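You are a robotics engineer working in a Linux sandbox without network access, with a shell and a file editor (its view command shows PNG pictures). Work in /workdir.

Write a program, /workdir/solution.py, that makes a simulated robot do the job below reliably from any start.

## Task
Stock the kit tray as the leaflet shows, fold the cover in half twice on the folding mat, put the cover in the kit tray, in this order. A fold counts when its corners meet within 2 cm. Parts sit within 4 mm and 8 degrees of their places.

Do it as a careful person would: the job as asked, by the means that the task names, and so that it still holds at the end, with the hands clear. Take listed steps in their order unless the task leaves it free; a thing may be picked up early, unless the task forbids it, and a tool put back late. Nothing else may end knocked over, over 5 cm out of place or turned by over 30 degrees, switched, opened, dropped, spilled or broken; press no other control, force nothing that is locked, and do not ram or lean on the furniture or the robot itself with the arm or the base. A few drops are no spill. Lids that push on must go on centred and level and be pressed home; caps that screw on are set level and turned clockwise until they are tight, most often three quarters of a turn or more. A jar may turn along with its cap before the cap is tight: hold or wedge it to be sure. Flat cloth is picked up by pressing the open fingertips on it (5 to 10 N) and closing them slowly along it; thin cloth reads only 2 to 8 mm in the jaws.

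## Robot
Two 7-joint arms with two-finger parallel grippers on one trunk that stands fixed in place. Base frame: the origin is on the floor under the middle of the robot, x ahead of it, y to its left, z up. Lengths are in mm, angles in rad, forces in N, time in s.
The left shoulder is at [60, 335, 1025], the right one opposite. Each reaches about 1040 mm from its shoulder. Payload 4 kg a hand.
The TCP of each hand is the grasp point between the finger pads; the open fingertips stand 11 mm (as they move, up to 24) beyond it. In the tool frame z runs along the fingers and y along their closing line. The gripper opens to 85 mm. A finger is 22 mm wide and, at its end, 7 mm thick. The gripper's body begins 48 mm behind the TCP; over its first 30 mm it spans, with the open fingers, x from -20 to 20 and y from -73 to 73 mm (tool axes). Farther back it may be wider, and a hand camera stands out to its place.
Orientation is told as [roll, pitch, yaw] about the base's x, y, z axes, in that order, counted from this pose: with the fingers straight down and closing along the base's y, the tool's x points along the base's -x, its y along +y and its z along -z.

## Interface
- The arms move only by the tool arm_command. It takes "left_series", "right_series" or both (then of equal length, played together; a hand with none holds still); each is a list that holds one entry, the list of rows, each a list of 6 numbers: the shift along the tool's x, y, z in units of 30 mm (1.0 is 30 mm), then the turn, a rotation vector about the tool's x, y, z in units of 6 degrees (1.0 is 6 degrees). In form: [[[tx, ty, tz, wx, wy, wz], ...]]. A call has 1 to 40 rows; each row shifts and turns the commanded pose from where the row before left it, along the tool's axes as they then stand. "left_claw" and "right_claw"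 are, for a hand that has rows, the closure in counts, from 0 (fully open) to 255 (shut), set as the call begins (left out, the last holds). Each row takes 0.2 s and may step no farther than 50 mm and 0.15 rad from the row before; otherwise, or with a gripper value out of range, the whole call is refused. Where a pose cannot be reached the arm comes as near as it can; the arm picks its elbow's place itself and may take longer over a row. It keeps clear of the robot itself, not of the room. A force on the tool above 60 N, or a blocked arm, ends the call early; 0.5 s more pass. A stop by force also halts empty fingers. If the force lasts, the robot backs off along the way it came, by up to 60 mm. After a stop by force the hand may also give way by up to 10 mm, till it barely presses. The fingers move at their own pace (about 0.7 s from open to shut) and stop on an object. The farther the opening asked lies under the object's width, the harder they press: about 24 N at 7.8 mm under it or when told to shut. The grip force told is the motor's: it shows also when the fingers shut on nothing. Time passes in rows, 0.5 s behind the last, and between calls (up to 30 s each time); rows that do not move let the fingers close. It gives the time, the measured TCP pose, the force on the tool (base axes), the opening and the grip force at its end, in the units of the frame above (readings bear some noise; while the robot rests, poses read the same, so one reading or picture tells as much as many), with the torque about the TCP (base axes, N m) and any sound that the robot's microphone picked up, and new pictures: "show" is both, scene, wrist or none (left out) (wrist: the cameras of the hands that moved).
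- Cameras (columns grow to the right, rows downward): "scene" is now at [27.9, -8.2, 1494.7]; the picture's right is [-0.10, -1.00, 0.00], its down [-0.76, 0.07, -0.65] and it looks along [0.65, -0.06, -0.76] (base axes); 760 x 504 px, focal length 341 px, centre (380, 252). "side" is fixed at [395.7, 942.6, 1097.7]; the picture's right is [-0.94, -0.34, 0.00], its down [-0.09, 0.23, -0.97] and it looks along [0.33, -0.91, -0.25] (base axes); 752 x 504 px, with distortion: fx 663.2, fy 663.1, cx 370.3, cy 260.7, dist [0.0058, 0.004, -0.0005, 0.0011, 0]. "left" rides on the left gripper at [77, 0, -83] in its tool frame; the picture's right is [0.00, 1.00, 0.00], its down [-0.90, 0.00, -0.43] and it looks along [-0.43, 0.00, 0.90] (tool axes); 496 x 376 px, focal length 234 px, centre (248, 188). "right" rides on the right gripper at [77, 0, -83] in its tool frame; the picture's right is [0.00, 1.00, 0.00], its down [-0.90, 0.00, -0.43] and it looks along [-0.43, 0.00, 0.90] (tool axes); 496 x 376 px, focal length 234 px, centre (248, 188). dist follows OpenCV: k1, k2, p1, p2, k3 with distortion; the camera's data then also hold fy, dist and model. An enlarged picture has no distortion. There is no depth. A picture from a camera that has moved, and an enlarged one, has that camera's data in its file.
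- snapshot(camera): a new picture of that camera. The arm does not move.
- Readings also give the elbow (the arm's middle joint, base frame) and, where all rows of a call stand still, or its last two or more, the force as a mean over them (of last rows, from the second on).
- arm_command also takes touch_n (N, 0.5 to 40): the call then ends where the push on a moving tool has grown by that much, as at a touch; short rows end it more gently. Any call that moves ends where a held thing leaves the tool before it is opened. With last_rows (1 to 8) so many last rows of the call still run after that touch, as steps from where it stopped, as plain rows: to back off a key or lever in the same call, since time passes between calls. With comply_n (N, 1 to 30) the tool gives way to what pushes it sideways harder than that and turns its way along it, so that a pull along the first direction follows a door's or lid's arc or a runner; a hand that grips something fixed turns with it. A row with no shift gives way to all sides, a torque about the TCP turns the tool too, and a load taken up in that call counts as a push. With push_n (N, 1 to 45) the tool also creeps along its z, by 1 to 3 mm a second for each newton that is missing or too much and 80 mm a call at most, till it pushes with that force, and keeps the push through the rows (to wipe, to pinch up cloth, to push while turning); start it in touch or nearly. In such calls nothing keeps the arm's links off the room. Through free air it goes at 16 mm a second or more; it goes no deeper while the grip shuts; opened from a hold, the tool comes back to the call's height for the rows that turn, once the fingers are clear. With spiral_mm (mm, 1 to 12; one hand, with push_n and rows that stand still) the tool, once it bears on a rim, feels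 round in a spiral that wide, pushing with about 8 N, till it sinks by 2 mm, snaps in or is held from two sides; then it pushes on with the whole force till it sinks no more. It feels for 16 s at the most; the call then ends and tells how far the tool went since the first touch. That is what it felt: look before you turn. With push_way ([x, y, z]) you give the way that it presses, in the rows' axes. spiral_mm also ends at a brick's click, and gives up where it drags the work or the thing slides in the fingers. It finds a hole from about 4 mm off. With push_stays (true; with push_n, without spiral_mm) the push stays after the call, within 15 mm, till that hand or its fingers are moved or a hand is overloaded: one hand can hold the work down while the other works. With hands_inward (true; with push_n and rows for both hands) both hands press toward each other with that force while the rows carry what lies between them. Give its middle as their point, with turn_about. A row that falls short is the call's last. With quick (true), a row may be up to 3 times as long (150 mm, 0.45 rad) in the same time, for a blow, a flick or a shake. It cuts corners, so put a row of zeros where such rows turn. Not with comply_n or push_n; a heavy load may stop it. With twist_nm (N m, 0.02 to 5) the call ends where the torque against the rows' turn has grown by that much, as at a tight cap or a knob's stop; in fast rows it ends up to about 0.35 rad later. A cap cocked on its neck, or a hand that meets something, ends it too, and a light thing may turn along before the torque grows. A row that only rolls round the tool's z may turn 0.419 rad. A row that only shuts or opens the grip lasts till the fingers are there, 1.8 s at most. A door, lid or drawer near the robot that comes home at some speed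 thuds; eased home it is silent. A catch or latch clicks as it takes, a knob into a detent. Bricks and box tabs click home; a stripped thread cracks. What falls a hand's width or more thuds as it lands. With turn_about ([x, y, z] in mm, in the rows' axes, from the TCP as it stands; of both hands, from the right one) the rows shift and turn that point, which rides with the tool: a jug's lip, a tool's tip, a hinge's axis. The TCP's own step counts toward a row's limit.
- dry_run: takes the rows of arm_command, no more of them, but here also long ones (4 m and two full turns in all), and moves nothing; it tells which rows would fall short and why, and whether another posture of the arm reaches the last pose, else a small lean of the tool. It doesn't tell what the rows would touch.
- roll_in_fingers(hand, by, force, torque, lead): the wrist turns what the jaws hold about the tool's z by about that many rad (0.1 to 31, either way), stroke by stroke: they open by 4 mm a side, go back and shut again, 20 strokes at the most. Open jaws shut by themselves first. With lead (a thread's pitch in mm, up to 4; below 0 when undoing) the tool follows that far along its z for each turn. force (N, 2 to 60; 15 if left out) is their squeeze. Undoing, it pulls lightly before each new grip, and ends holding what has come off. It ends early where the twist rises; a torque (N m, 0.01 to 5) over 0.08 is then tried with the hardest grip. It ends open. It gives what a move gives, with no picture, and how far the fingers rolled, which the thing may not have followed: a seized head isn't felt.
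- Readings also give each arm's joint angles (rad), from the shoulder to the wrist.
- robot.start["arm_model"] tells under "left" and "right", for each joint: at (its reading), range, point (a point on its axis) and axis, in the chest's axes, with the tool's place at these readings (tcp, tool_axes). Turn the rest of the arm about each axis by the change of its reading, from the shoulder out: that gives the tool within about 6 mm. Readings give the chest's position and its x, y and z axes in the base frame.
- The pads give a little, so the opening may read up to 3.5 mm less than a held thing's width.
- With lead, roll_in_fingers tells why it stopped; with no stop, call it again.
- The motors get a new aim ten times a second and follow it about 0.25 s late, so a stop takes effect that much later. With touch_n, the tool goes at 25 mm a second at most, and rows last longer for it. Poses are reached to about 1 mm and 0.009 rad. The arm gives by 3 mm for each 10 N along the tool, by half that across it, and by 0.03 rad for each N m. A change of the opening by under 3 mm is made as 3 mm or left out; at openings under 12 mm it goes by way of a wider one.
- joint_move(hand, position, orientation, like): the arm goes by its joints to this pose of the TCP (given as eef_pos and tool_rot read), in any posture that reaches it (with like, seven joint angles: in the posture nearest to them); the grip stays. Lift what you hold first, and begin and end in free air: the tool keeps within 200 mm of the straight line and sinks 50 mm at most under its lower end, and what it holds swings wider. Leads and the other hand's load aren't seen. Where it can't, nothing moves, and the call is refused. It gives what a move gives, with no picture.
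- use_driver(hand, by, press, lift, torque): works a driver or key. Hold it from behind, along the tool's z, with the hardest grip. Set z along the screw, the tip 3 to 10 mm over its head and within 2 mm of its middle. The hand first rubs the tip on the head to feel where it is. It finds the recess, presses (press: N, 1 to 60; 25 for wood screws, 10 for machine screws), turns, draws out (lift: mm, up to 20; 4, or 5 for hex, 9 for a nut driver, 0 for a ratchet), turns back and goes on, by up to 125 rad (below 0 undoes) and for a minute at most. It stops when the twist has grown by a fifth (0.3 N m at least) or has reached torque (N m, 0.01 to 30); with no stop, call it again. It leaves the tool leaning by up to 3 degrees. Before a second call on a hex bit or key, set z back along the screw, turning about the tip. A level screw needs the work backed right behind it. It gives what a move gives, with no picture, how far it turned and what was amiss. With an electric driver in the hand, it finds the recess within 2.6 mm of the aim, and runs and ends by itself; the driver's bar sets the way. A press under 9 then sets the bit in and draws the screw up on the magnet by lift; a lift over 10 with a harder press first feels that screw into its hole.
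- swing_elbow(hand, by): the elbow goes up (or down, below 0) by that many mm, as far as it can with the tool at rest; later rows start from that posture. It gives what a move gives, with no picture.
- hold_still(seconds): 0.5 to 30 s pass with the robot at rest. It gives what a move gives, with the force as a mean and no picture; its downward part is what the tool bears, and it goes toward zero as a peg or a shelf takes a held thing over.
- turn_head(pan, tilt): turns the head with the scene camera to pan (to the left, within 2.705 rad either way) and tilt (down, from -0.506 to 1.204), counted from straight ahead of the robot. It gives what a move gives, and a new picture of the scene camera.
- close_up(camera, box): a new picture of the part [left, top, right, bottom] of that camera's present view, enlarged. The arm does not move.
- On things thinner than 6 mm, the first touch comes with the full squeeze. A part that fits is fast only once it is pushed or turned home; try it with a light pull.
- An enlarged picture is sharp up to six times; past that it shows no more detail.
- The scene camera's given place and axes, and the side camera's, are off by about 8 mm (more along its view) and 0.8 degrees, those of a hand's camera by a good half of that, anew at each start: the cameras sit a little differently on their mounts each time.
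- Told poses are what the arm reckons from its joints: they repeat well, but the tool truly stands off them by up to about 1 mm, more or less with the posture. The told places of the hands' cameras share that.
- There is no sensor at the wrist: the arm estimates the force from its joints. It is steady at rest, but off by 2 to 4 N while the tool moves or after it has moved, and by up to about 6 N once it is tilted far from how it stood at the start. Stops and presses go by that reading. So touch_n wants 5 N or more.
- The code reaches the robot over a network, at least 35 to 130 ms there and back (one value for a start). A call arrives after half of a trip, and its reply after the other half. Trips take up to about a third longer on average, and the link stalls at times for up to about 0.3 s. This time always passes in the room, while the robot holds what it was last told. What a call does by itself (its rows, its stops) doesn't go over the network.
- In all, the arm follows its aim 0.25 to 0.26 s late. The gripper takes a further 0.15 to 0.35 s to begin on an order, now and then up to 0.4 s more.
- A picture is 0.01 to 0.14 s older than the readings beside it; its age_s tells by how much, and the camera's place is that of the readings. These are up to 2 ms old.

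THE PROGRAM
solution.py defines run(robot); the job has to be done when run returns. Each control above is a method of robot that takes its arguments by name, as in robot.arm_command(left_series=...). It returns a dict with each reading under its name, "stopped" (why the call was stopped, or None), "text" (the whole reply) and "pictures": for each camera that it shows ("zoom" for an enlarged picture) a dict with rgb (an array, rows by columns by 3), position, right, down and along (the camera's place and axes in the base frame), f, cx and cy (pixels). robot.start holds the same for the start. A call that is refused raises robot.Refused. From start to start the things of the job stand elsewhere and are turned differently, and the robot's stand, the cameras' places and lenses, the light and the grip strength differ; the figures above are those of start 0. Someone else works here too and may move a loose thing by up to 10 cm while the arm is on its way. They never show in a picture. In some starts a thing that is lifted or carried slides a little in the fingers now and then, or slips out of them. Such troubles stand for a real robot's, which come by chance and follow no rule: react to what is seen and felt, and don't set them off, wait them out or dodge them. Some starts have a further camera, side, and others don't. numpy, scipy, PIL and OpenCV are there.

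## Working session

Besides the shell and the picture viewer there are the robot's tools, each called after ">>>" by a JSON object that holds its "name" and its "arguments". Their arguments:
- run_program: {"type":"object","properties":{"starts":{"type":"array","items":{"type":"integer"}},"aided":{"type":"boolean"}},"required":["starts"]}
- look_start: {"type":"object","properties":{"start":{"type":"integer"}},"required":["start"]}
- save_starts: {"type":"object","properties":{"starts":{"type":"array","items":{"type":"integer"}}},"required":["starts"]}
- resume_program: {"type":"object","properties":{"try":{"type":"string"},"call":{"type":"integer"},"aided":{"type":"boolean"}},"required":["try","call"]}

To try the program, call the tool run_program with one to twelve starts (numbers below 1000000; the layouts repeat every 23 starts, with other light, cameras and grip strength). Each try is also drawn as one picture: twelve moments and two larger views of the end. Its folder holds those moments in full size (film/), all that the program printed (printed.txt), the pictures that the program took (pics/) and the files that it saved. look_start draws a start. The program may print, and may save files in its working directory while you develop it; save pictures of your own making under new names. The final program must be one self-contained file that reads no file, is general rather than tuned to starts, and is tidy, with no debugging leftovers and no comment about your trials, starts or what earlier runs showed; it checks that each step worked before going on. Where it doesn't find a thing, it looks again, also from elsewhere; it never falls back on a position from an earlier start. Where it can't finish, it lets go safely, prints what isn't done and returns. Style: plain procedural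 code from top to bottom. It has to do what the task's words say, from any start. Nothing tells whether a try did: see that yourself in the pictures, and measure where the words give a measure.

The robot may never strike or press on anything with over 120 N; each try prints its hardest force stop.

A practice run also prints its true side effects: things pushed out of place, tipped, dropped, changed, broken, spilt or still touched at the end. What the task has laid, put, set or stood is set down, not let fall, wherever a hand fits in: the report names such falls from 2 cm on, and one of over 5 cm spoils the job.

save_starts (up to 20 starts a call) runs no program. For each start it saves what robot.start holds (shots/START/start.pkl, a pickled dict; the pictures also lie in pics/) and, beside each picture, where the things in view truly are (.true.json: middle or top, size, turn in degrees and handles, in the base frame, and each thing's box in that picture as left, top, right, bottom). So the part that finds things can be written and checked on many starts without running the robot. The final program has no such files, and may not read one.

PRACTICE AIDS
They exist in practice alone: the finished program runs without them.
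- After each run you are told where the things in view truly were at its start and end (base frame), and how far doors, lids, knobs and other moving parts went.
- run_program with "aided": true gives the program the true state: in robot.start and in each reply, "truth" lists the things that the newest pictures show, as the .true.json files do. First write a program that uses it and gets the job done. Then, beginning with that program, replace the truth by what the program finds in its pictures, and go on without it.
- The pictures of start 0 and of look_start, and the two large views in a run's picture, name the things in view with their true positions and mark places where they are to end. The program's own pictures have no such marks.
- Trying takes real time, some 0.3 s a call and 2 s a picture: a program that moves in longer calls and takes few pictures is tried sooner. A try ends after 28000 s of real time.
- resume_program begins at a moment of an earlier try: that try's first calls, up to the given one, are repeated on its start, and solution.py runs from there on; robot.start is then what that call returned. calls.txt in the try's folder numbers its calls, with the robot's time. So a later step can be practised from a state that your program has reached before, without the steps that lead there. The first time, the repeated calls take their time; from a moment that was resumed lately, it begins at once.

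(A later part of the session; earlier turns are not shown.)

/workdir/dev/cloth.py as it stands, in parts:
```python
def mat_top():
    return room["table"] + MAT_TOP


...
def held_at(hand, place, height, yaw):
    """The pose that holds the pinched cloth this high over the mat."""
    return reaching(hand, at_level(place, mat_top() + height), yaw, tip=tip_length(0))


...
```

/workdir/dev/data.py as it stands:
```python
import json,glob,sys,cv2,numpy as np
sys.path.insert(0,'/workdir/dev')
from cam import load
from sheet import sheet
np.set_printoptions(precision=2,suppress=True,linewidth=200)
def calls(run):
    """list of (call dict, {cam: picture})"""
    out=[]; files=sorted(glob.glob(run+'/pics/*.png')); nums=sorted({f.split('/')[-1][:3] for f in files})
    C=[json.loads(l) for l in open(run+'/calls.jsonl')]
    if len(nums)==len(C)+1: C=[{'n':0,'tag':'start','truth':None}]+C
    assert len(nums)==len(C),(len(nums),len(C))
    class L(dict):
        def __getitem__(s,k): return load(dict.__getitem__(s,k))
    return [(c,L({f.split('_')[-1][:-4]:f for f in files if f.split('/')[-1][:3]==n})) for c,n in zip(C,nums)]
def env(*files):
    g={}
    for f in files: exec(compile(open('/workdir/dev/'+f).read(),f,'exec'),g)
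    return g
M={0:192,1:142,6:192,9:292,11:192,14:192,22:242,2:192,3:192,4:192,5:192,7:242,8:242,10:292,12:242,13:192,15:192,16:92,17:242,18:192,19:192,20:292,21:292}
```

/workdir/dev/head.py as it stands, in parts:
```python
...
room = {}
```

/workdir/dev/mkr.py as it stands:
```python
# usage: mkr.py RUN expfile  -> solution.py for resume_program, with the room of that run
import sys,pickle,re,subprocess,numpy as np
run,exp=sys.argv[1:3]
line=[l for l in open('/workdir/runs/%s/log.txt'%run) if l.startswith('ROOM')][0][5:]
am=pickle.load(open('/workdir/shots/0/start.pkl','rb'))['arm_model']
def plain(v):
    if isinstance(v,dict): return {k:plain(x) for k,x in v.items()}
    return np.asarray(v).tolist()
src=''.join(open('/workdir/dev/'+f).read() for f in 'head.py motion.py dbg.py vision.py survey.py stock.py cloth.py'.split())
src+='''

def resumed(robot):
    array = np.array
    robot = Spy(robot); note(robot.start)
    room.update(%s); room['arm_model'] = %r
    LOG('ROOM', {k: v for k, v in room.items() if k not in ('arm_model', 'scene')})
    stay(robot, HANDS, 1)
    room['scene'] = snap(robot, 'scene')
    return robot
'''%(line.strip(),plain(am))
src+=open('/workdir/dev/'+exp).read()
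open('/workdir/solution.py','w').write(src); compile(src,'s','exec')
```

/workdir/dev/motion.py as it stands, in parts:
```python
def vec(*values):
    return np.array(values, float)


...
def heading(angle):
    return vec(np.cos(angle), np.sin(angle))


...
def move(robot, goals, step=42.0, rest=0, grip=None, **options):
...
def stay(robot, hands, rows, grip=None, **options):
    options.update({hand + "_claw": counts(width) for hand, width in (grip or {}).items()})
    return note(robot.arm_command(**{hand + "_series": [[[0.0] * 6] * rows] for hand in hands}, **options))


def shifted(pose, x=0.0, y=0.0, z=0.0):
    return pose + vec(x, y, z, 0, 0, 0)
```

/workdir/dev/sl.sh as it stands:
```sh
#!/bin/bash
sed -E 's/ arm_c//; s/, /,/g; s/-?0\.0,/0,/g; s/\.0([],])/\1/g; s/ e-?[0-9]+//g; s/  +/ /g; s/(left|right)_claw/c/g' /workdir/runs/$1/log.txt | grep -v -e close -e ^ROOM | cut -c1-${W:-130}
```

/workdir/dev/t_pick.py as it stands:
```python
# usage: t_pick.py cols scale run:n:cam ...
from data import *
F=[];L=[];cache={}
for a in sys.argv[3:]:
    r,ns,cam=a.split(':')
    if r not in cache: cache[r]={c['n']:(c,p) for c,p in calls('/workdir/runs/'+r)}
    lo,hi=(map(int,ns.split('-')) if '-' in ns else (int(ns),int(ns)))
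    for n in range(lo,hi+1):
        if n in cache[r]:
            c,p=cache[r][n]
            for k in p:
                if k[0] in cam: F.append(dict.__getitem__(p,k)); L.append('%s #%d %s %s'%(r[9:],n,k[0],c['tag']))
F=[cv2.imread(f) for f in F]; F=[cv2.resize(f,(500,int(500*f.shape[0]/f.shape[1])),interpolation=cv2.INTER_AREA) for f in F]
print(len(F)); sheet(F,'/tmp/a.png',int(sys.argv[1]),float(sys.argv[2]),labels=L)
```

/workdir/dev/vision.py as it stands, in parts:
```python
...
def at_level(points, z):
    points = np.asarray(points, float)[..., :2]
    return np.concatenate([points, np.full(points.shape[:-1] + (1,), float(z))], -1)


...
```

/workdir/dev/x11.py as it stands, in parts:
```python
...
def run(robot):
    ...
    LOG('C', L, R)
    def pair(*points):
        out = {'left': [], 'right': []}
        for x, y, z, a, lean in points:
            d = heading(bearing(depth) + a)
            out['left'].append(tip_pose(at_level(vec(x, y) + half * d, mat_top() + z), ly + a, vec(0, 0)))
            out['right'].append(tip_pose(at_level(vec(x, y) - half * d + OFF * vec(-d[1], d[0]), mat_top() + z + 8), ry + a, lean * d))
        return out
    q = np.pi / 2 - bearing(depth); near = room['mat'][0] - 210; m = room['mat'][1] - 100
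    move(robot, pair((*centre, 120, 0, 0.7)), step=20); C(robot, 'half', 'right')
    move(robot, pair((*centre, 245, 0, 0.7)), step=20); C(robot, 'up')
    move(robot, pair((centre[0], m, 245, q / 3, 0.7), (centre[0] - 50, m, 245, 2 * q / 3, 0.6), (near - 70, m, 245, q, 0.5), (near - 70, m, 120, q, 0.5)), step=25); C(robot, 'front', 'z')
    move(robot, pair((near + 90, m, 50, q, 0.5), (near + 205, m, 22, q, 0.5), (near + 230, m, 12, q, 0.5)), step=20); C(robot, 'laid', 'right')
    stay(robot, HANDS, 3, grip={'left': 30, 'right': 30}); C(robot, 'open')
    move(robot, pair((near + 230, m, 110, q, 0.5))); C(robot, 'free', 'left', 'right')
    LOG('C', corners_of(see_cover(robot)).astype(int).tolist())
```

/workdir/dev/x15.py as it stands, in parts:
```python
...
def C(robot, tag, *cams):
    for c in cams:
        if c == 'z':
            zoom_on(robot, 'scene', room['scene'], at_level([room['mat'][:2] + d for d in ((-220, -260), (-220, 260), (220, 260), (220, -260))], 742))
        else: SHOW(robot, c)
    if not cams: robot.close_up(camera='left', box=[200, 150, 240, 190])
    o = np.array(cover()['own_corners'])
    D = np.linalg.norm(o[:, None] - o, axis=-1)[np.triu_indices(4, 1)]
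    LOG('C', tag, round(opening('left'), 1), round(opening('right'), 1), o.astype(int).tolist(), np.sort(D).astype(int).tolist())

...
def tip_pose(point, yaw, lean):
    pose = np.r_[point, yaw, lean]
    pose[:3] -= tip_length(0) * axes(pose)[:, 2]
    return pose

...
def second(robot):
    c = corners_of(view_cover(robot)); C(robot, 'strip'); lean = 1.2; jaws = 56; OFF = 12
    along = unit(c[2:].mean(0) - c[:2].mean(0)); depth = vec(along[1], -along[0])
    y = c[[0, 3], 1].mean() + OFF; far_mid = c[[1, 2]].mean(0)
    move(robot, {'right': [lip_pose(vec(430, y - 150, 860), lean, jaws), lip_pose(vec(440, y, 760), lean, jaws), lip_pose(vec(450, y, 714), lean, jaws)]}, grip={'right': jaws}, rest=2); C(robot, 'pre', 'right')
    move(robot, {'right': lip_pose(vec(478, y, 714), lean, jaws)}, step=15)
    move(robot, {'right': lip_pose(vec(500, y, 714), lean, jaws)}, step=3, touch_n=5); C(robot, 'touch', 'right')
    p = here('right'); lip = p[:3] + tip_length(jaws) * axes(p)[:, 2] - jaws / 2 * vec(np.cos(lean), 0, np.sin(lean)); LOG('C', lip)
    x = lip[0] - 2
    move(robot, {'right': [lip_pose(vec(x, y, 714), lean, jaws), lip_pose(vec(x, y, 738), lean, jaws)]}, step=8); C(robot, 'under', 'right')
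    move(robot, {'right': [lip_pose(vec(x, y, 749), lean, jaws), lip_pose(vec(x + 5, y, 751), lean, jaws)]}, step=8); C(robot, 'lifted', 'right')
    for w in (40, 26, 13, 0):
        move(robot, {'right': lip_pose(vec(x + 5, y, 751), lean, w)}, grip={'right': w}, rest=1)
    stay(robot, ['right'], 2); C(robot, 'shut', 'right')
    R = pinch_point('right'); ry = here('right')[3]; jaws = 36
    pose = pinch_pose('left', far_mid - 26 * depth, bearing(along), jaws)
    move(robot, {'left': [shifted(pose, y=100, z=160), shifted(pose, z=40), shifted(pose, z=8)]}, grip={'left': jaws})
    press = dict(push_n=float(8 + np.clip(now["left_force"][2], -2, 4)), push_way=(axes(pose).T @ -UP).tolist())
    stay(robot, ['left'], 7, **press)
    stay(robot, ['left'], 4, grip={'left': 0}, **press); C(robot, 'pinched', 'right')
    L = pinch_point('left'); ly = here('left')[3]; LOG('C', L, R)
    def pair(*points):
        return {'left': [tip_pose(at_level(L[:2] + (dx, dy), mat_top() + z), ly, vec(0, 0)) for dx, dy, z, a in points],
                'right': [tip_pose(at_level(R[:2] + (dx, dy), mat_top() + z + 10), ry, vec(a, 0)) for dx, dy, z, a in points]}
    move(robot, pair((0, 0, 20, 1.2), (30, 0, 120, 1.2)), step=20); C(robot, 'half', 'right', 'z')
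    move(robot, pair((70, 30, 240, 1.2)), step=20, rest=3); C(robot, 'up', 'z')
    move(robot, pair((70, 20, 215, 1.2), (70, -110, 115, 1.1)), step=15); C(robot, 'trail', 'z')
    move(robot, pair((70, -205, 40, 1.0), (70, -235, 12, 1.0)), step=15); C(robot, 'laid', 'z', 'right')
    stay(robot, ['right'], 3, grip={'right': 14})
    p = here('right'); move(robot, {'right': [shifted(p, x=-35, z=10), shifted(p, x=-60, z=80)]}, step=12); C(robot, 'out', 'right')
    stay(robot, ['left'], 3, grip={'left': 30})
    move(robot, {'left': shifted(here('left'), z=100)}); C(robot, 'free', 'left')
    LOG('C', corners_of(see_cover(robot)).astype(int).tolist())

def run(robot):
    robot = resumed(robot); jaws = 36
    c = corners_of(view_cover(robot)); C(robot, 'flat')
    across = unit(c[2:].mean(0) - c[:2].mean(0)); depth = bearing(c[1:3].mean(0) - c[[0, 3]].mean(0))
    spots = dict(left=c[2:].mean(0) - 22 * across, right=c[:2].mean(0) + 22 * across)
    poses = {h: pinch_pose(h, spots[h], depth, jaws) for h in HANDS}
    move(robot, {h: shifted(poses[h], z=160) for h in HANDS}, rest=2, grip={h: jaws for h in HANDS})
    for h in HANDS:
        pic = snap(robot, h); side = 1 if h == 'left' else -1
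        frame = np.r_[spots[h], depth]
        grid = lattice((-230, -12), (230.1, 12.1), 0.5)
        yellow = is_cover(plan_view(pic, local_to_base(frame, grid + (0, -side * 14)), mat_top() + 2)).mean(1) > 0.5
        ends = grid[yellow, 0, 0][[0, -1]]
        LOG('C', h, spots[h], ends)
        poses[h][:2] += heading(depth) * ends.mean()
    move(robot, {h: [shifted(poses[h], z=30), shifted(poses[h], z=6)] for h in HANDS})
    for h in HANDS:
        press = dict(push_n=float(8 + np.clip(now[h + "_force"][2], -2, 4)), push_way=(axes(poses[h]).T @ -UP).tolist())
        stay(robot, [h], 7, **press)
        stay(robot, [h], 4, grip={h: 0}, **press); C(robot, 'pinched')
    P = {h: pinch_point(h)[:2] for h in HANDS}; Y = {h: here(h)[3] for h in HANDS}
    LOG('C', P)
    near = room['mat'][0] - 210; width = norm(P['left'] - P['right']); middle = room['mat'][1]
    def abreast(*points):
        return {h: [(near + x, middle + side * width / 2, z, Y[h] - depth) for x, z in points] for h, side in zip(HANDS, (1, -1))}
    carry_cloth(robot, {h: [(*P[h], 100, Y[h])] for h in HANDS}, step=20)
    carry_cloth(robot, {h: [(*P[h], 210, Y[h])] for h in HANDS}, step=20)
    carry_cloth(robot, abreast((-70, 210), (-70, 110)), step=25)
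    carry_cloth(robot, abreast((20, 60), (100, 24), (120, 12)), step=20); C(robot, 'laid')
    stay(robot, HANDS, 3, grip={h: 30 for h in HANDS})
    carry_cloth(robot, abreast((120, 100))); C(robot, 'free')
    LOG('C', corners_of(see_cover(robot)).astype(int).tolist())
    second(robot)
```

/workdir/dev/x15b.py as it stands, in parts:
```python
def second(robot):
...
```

View /tmp/a.png

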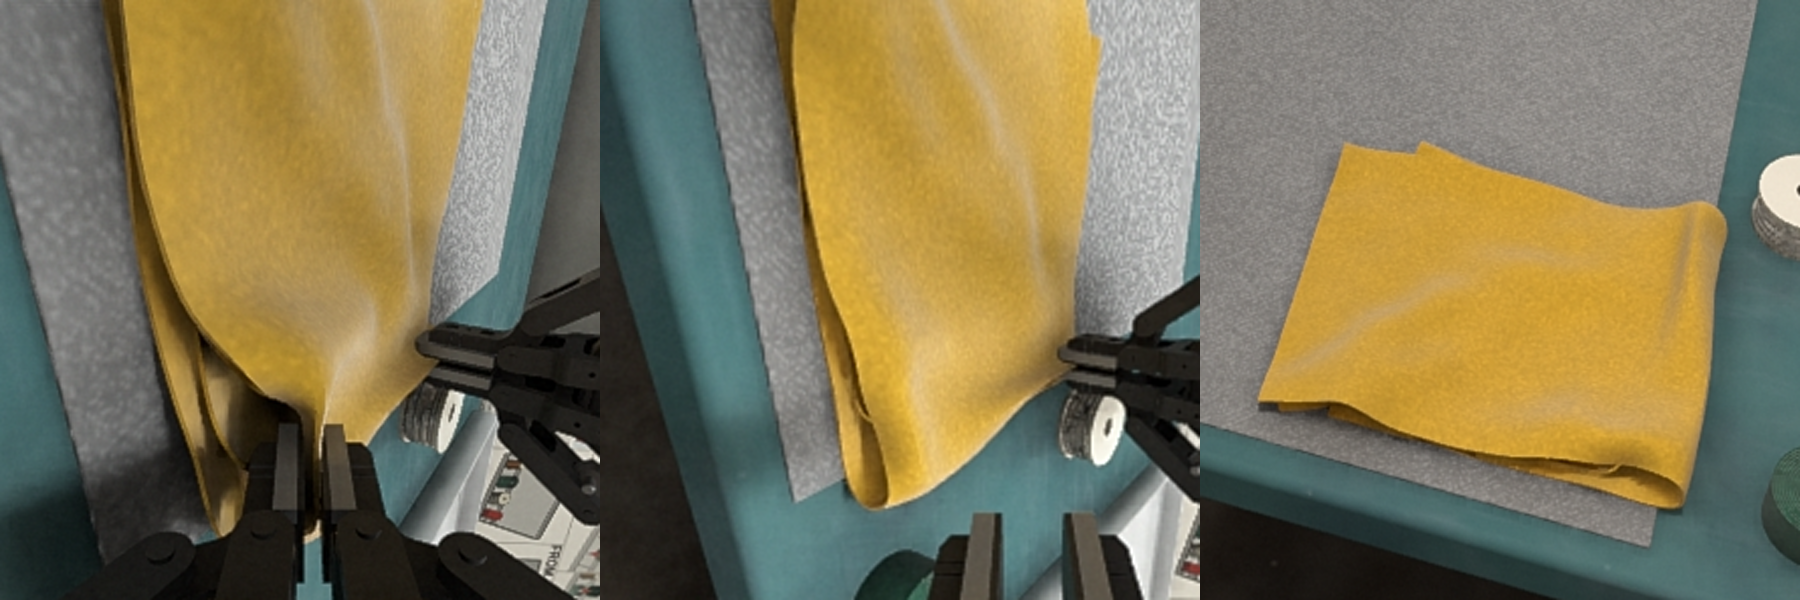

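```bash
cd /workdir; python - <<'E'
s=open('dev/x15b.py').read()
s=s.replace("OFF = 12","OFF = 0").replace("far_mid - 26 * depth","far_mid - 26 * depth + 6 * along")
a=s.index("    def pair"); b=s.index("    stay(robot, ['right'], 3, grip={'right': 14})")
s=s[:a]+'''    m = room['mat'][1]
    def pair(*points):
        return {'left': [held_at('left', vec(x + (L - R)[0] / 2, y), z, ly) for x, y, z, a, roll in points],
                'right': [tip_pose(vec(x - (L - R)[0] / 2, y, mat_top() + z + 8), ry - roll, vec(a, 0)) for x, y, z, a, roll in points]}
    x0 = (L + R)[0] / 2
    move(robot, pair((x0, y, 20, 1.2, 0), (x0 + 30, y, 120, 1.2, 0)), step=20); C(robot, 'half')
    move(robot, pair((x0 + 60, y, 215, 1.2, 0), (700, m + 60, 225, 1.1, 0)), step=20, rest=3); C(robot, 'up', 'z')
    move(robot, pair((700, m + 45, 200, 1.1, 0), (700, m - 70, 110, 1.0, 0.6)), step=15); C(robot, 'trail', 'z')
    move(robot, pair((700, m - 160, 40, 0.9, 1.2), (700, m - 190, 18, 0.9, 1.5), (700, m - 225, 12, 0.9, 1.57)), step=15); C(robot, 'laid', 'z', 'right')
'''+s[b:]
for a in ("; C(robot, 'pre', 'right')","; C(robot, 'touch', 'right')","; C(robot, 'under', 'right')"): s=s.replace(a,'')
s=s.replace("C(robot, 'pinched', 'right')","C(robot, 'pinched')").replace("shifted(p, x=-35, z=10)","shifted(p, x=-30, z=15)")
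open('dev/x15b.py','w').write(s)
t=open('dev/x15.py').read(); t=t[t.index('def run(robot)'):]
t=t.replace("(100, 24), (120, 12)","(105, 24), (126, 12)").replace("abreast((120, 100))","abreast((126, 100))")
open('dev/x15.py','w').write(open('dev/xc.py').read()+s+'\n'+t)
E
sed -i "s/if not cams: robot.close_up(camera='left', box=\[200, 150, 240, 190\])/if not cams: zoom_on(robot, 'scene', room['scene'], at_level([room['mat'][:2] + d for d in ((-300, -330), (-300, 260), (220, 260), (220, -330))], 742))/" dev/xc.py dev/x15.py; python dev/mkr.py 011_start7 x15.py
```

```text
(no output)
```

>>> {"name": "resume_program", "arguments": {"try": "011_start7", "call": 78, "aided": true}}

```text
start 7: the program ran to its end; ended at 226 s after 61 calls; force stops 0; side effects: none; picture: runs/028_start7/film.png
truly, at the start (base frame, mm): thread spool middle [624.0, -535.0, 773.0], turned 140.0 degrees; webbing coil middle [547.0, -82.0, 752.0], turned 168.0 degrees; piping reel middle [730.0, -52.0, 752.0], turned 36.0 degrees; webbing coil middle [549.0, -569.0, 752.0], turned 12.0 degrees; piping reel middle [559.0, -190.0, 752.0], turned 18.0 degrees; tack box middle [526.0, -433.0, 762.0], turned -82.0 degrees; cover middle [698.0, 254.0, 765.0], its own corners [[785.0, 289.0, 743.0], [751.0, 159.0, 743.0], [726.0, 219.0, 788.0], [634.0, 323.0, 743.0]], 21% lying open; kit tray top [818.0, -298.0, 744.0], turned -90.0 degrees
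truly, at the end (base frame, mm): thread spool middle [624.0, -535.0, 773.0], turned 140.0 degrees; webbing coil middle [547.0, -82.0, 752.0], turned 168.0 degrees; piping reel middle [730.0, -52.0, 752.0], turned 36.0 degrees; webbing coil middle [549.0, -569.0, 752.0], turned 12.0 degrees; piping reel middle [559.0, -190.0, 752.0], turned 18.0 degrees; tack box middle [526.0, -433.0, 762.0], turned -82.0 degrees; cover middle [685.0, 110.0, 750.0], its own corners [[584.0, 204.0, 749.0], [610.0, 202.0, 747.0], [596.0, 178.0, 748.0], [588.0, 199.0, 743.0]], 26% lying open; folding mat top [718.0, 242.0, 742.0], turned -90.0 degrees; kit tray top [818.0, -298.0, 744.0], turned -90.0 degrees; kit tray middle [778.0, -298.0, 765.0], turned -90.0 degrees
```

```bash
cd /workdir; W=170 dev/sl.sh 028_start7 | grep -E '^(==|C| !)' | tail -n +7; cd dev; python t_pick.py 4 0.9 028_start7:32-90:lrz
```

```text
C laid 2.5 2.5 [[477,34,734],[480,447,737],[477,447,737],[474,35,737]] [3,4,412,412,413,413]
C free 30.4 30.4 [[479,34,732],[480,447,737],[477,447,737],[474,35,737]] [3,7,412,412,413,413]
C [[459,33],[641,33],[646,443],[466,448]]
C strip 36.5 36.5 [[479,34,732],[480,447,737],[477,447,737],[474,35,737]] [3,7,412,412,413,413]
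 ! stopped in row 7 (right hand): the force on the tool changed by as much as was asked; the commanded pose now lies on the row's line,as far along as the tool got
C [489.37 241. 714.48]
C lifted 36.5 56.4 [[478,35,732],[480,447,736],[476,446,737],[473,36,736]] [4,6,410,411,411,412]
C shut 36.5 2.5 [[478,35,731],[480,446,736],[476,446,737],[473,36,736]] [4,7,410,410,411,411]
C pinched 1.5 2.5 [[478,35,731],[483,444,739],[482,442,740],[474,37,738]] [2,8,405,407,407,409]
C [620.3 244.45 743.93] [491.54 241.75 751.23]
C half 1.1 2.5 [[466,113,736],[479,361,733],[477,358,740],[467,118,739]] [5,7,240,243,245,248]
C up 1.1 2.5 [[590,314,796],[612,297,790],[600,316,801],[580,284,807]] [11,25,28,33,38,38]
C trail 1.1 2.5 [[577,241,749],[604,255,743],[599,259,743],[584,199,743]] [6,29,31,43,59,61]
C laid 1.1 2.5 [[584,204,751],[610,202,747],[596,177,749],[587,199,743]] [9,23,24,26,28,29]
C out 1.1 14.4 [[584,204,749],[610,202,747],[596,178,748],[588,199,743]] [8,22,23,26,27,28]
C free 30.4 14.4 [[584,204,749],[610,202,747],[596,178,748],[588,199,743]] [8,22,23,26,27,28]
C [[609,-4],[791,15],[784,221],[582,207]]
11
```

View /tmp/a.png

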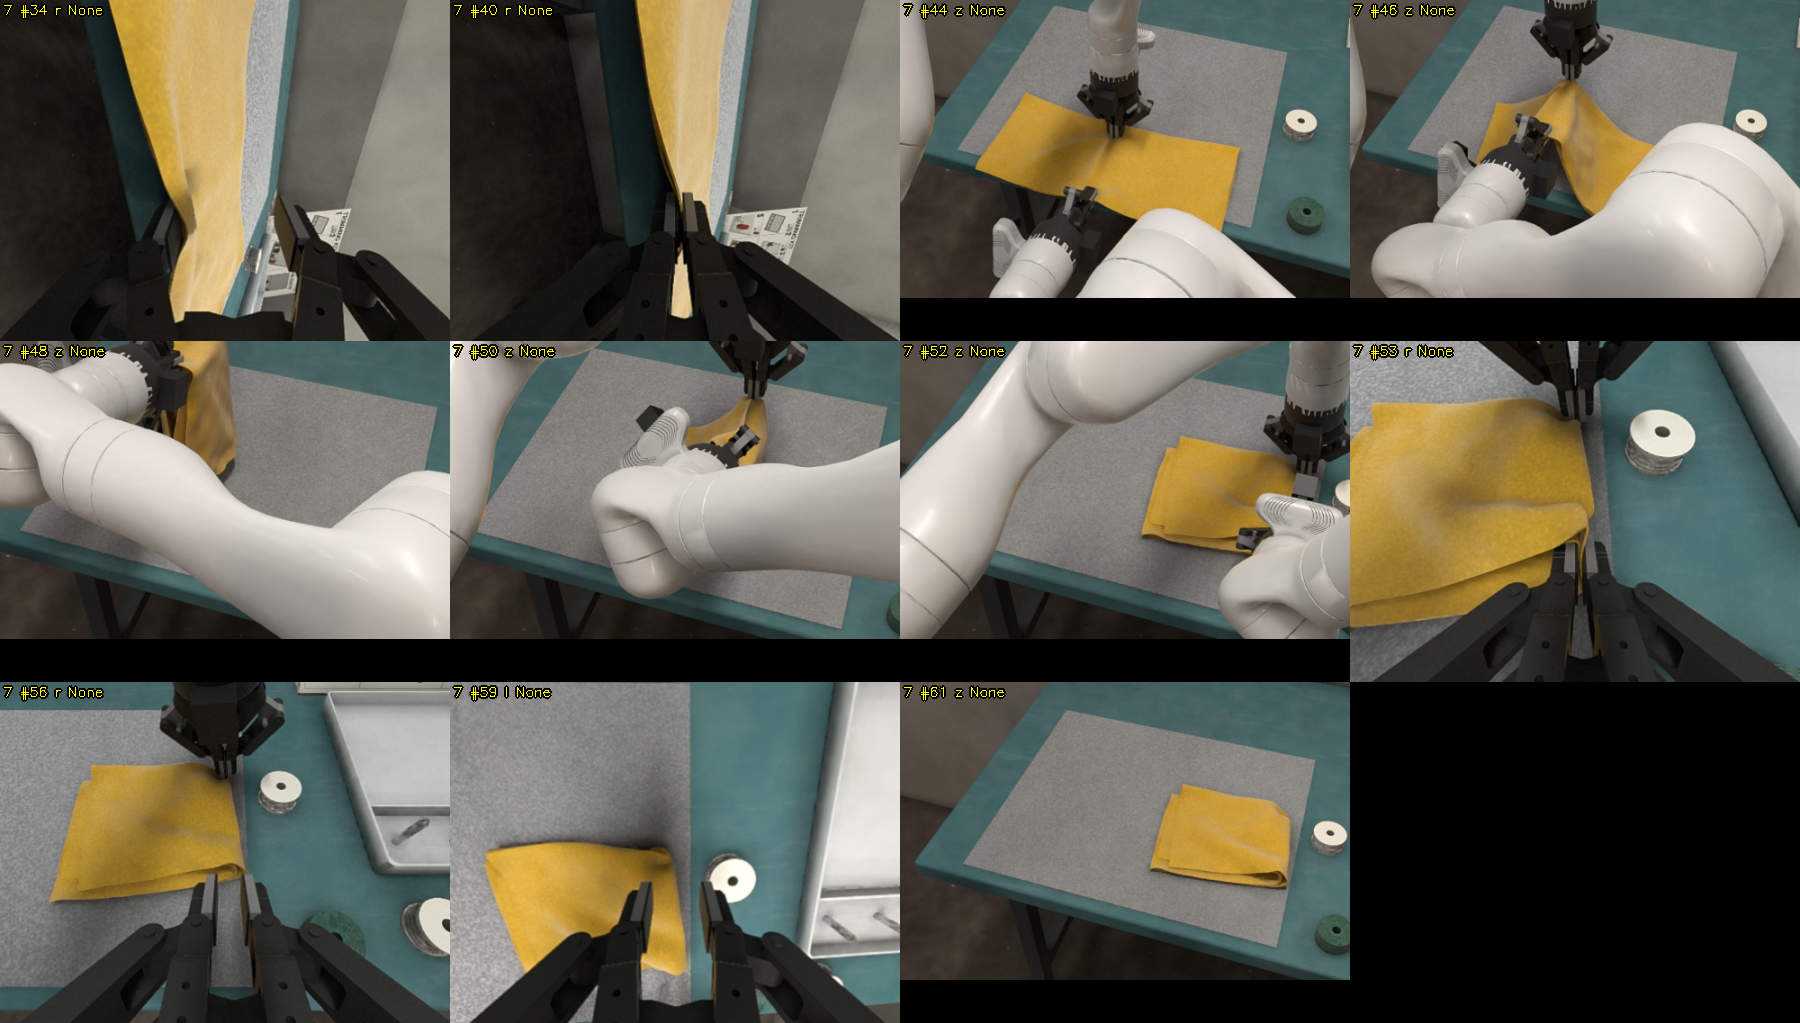

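```bash
cd /workdir
grep -n . runs/028_start7/calls.txt | sed -n '101,106p' | cut -d: -f2 | tr '\n' ';'; python - <<'E'
s=open('dev/x15b.py').read()
s=s.replace("far_mid - 26 * depth + 6 * along","far_mid - 26 * depth")
a=s.index("    def pair"); b=s.index("    stay(robot, ['right'], 3, grip={'right': 14})")
s=s[:a]+'''    half = (L - R)[0] / 2
    def pair(*points):
        return {'left': [held_at('left', vec(x, y) + half * heading(a), z, ly + a) for x, y, z, a, roll in points],
                'right': [tip_pose(at_level(vec(x, y) - half * heading(a), mat_top() + z + 8), ry + a - roll, 1.25 * heading(a)) for x, y, z, a, roll in points]}
    x0 = (L + R)[0] / 2; q = np.pi / 2; y0 = min(m + 90, 290); E = R[0]
    move(robot, pair((x0, y, 20, 0, 0), (x0 + 30, y, 120, 0, 0), (x0 + 40, y, 220, 0, 0)), step=20); C(robot, 'up')
    move(robot, pair((x0 + 20, y0, 220, q / 3, 0), (x0 - 30, y0, 220, 2 * q / 3, 0), (E - 55, y0, 220, q, 0), (E - 55, y0, 70, q, 0)), step=25); C(robot, 'front')
    move(robot, pair((E + 20, y0, 35, q, 0.8), (E + 80, y0, 16, q, q), (E + 130, y0, 14, q, q)), step=15); C(robot, 'edge')
    move(robot, pair((E + 205, y0, 14, q, q)), step=15); C(robot, 'on')
    r = 110
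    move(robot, pair(*[(E + 205 + r * np.sin(t), y0 - r + r * np.cos(t), 14, q - t, q) for t in np.linspace(0, q, 7)[1:]]), step=15); C(robot, 'turned')
    move(robot, pair((E + 205 + r, m - 220, 14, 0, q)), step=15); C(robot, 'laid', 'z', 'right')
'''+s[b:]
s=s.replace("shifted(p, x=-30, z=15)","shifted(p, x=-30, z=10)")
open('dev/x16.py','w').write(open('dev/xc.py').read()+s+'\ndef run(robot):\n    second(resumed(robot))\n')
E
python dev/mkr.py 011_start7 x16.py
```

```text
101 169.9 s arm_command;102 170.0 s close_up;103 170.1 s close_up;104 170.4 s close_up;105 170.5 s close_up;106 170.7 s close_up;
```

>>> {"name": "resume_program", "arguments": {"try": "028_start7", "call": 103, "aided": true}}

```text
start 7: the program ran to its end; ended at 252 s after 52 calls; force stops 0; side effects: none; picture: runs/029_start7/film.png
truly, at the start (base frame, mm): thread spool middle [624.0, -535.0, 773.0], turned 140.0 degrees; webbing coil middle [547.0, -82.0, 752.0], turned 168.0 degrees; piping reel middle [730.0, -52.0, 752.0], turned 36.0 degrees; webbing coil middle [549.0, -569.0, 752.0], turned 12.0 degrees; piping reel middle [559.0, -190.0, 752.0], turned 18.0 degrees; tack box middle [526.0, -433.0, 762.0], turned -82.0 degrees; cover middle [698.0, 254.0, 765.0], its own corners [[785.0, 289.0, 743.0], [751.0, 159.0, 743.0], [726.0, 219.0, 788.0], [634.0, 323.0, 743.0]], 21% lying open; kit tray top [818.0, -298.0, 744.0], turned -90.0 degrees
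truly, at the end (base frame, mm): thread spool middle [624.0, -535.0, 773.0], turned 140.0 degrees; webbing coil middle [547.0, -82.0, 752.0], turned 168.0 degrees; piping reel middle [730.0, -52.0, 752.0], turned 36.0 degrees; webbing coil middle [549.0, -569.0, 752.0], turned 12.0 degrees; piping reel middle [559.0, -190.0, 752.0], turned 18.0 degrees; tack box middle [526.0, -433.0, 762.0], turned -82.0 degrees; cover middle [810.0, 105.0, 747.0], its own corners [[734.0, 208.0, 745.0], [723.0, 201.0, 743.0], [706.0, 180.0, 743.0], [733.0, 209.0, 743.0]], 27% lying open; folding mat top [718.0, 242.0, 742.0], turned -90.0 degrees; kit tray top [818.0, -298.0, 744.0], turned -90.0 degrees; kit tray middle [778.0, -298.0, 765.0], turned -90.0 degrees
```

```bash
cd /workdir; W=170 dev/sl.sh 029_start7 | grep -E '^(==|C| !)' ; cd dev; python t_pick.py 4 0.9 029_start7:22-90:lrz
```

```text
C strip 36.5 36.5 [[479,34,732],[480,447,737],[477,447,737],[474,35,737]] [3,7,412,412,413,413]
 ! stopped in row 7 (right hand): the force on the tool changed by as much as was asked; the commanded pose now lies on the row's line,as far along as the tool got
C [489.31 241.28 713.59]
C lifted 36.5 56.4 [[478,35,732],[480,446,736],[476,446,737],[473,36,736]] [4,6,410,410,411,411]
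C shut 36.5 2.5 [[479,35,731],[480,446,736],[476,446,737],[473,36,736]] [4,7,410,410,411,411]
C pinched 2.1 2.5 [[478,36,738],[485,443,740],[485,440,742],[480,40,742]] [3,6,400,403,404,407]
C [619.27 237.4 744.14] [492.21 241.27 750.76]
C up 2.1 2.5 [[494,246,784],[503,239,782],[484,249,794],[486,218,799]] [11,14,24,31,31,32]
 ! right hand out of reach,approached as far as the arm can: row 1
C front 2.1 2.5 [[432,196,635],[442,205,633],[431,188,636],[462,184,651]] [8,13,20,34,34,36]
 ! right hand out of reach,approached as far as the arm can: row 1
 ! right hand out of reach,approached as far as the arm can: row 1
 ! right hand out of reach,approached as far as the arm can: row 1
 ! right hand out of reach,approached as far as the arm can: row 1
 ! right hand out of reach,approached as far as the arm can: row 1
C edge 2.1 2.5 [[468,216,689],[471,206,698],[466,193,715],[472,217,685]] [5,13,17,21,34,38]
C on 2.1 2.5 [[506,215,745],[513,203,743],[524,194,743],[504,214,743]] [3,14,14,14,27,28]
C turned 2.1 2.5 [[713,357,745],[703,349,743],[695,335,743],[712,359,743]] [3,12,13,16,28,29]
C laid 2.1 2.5 [[733,210,745],[722,203,743],[705,182,743],[732,211,743]] [2,12,13,27,39,39]
C out 2.1 14.4 [[734,208,745],[723,201,743],[706,180,743],[733,209,743]] [2,12,13,27,39,39]
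C free 30.0 14.4 [[734,208,745],[723,201,743],[706,180,743],[733,209,743]] [2,12,13,27,39,39]
C [[731,3],[908,1],[902,209],[701,205]]
10
```

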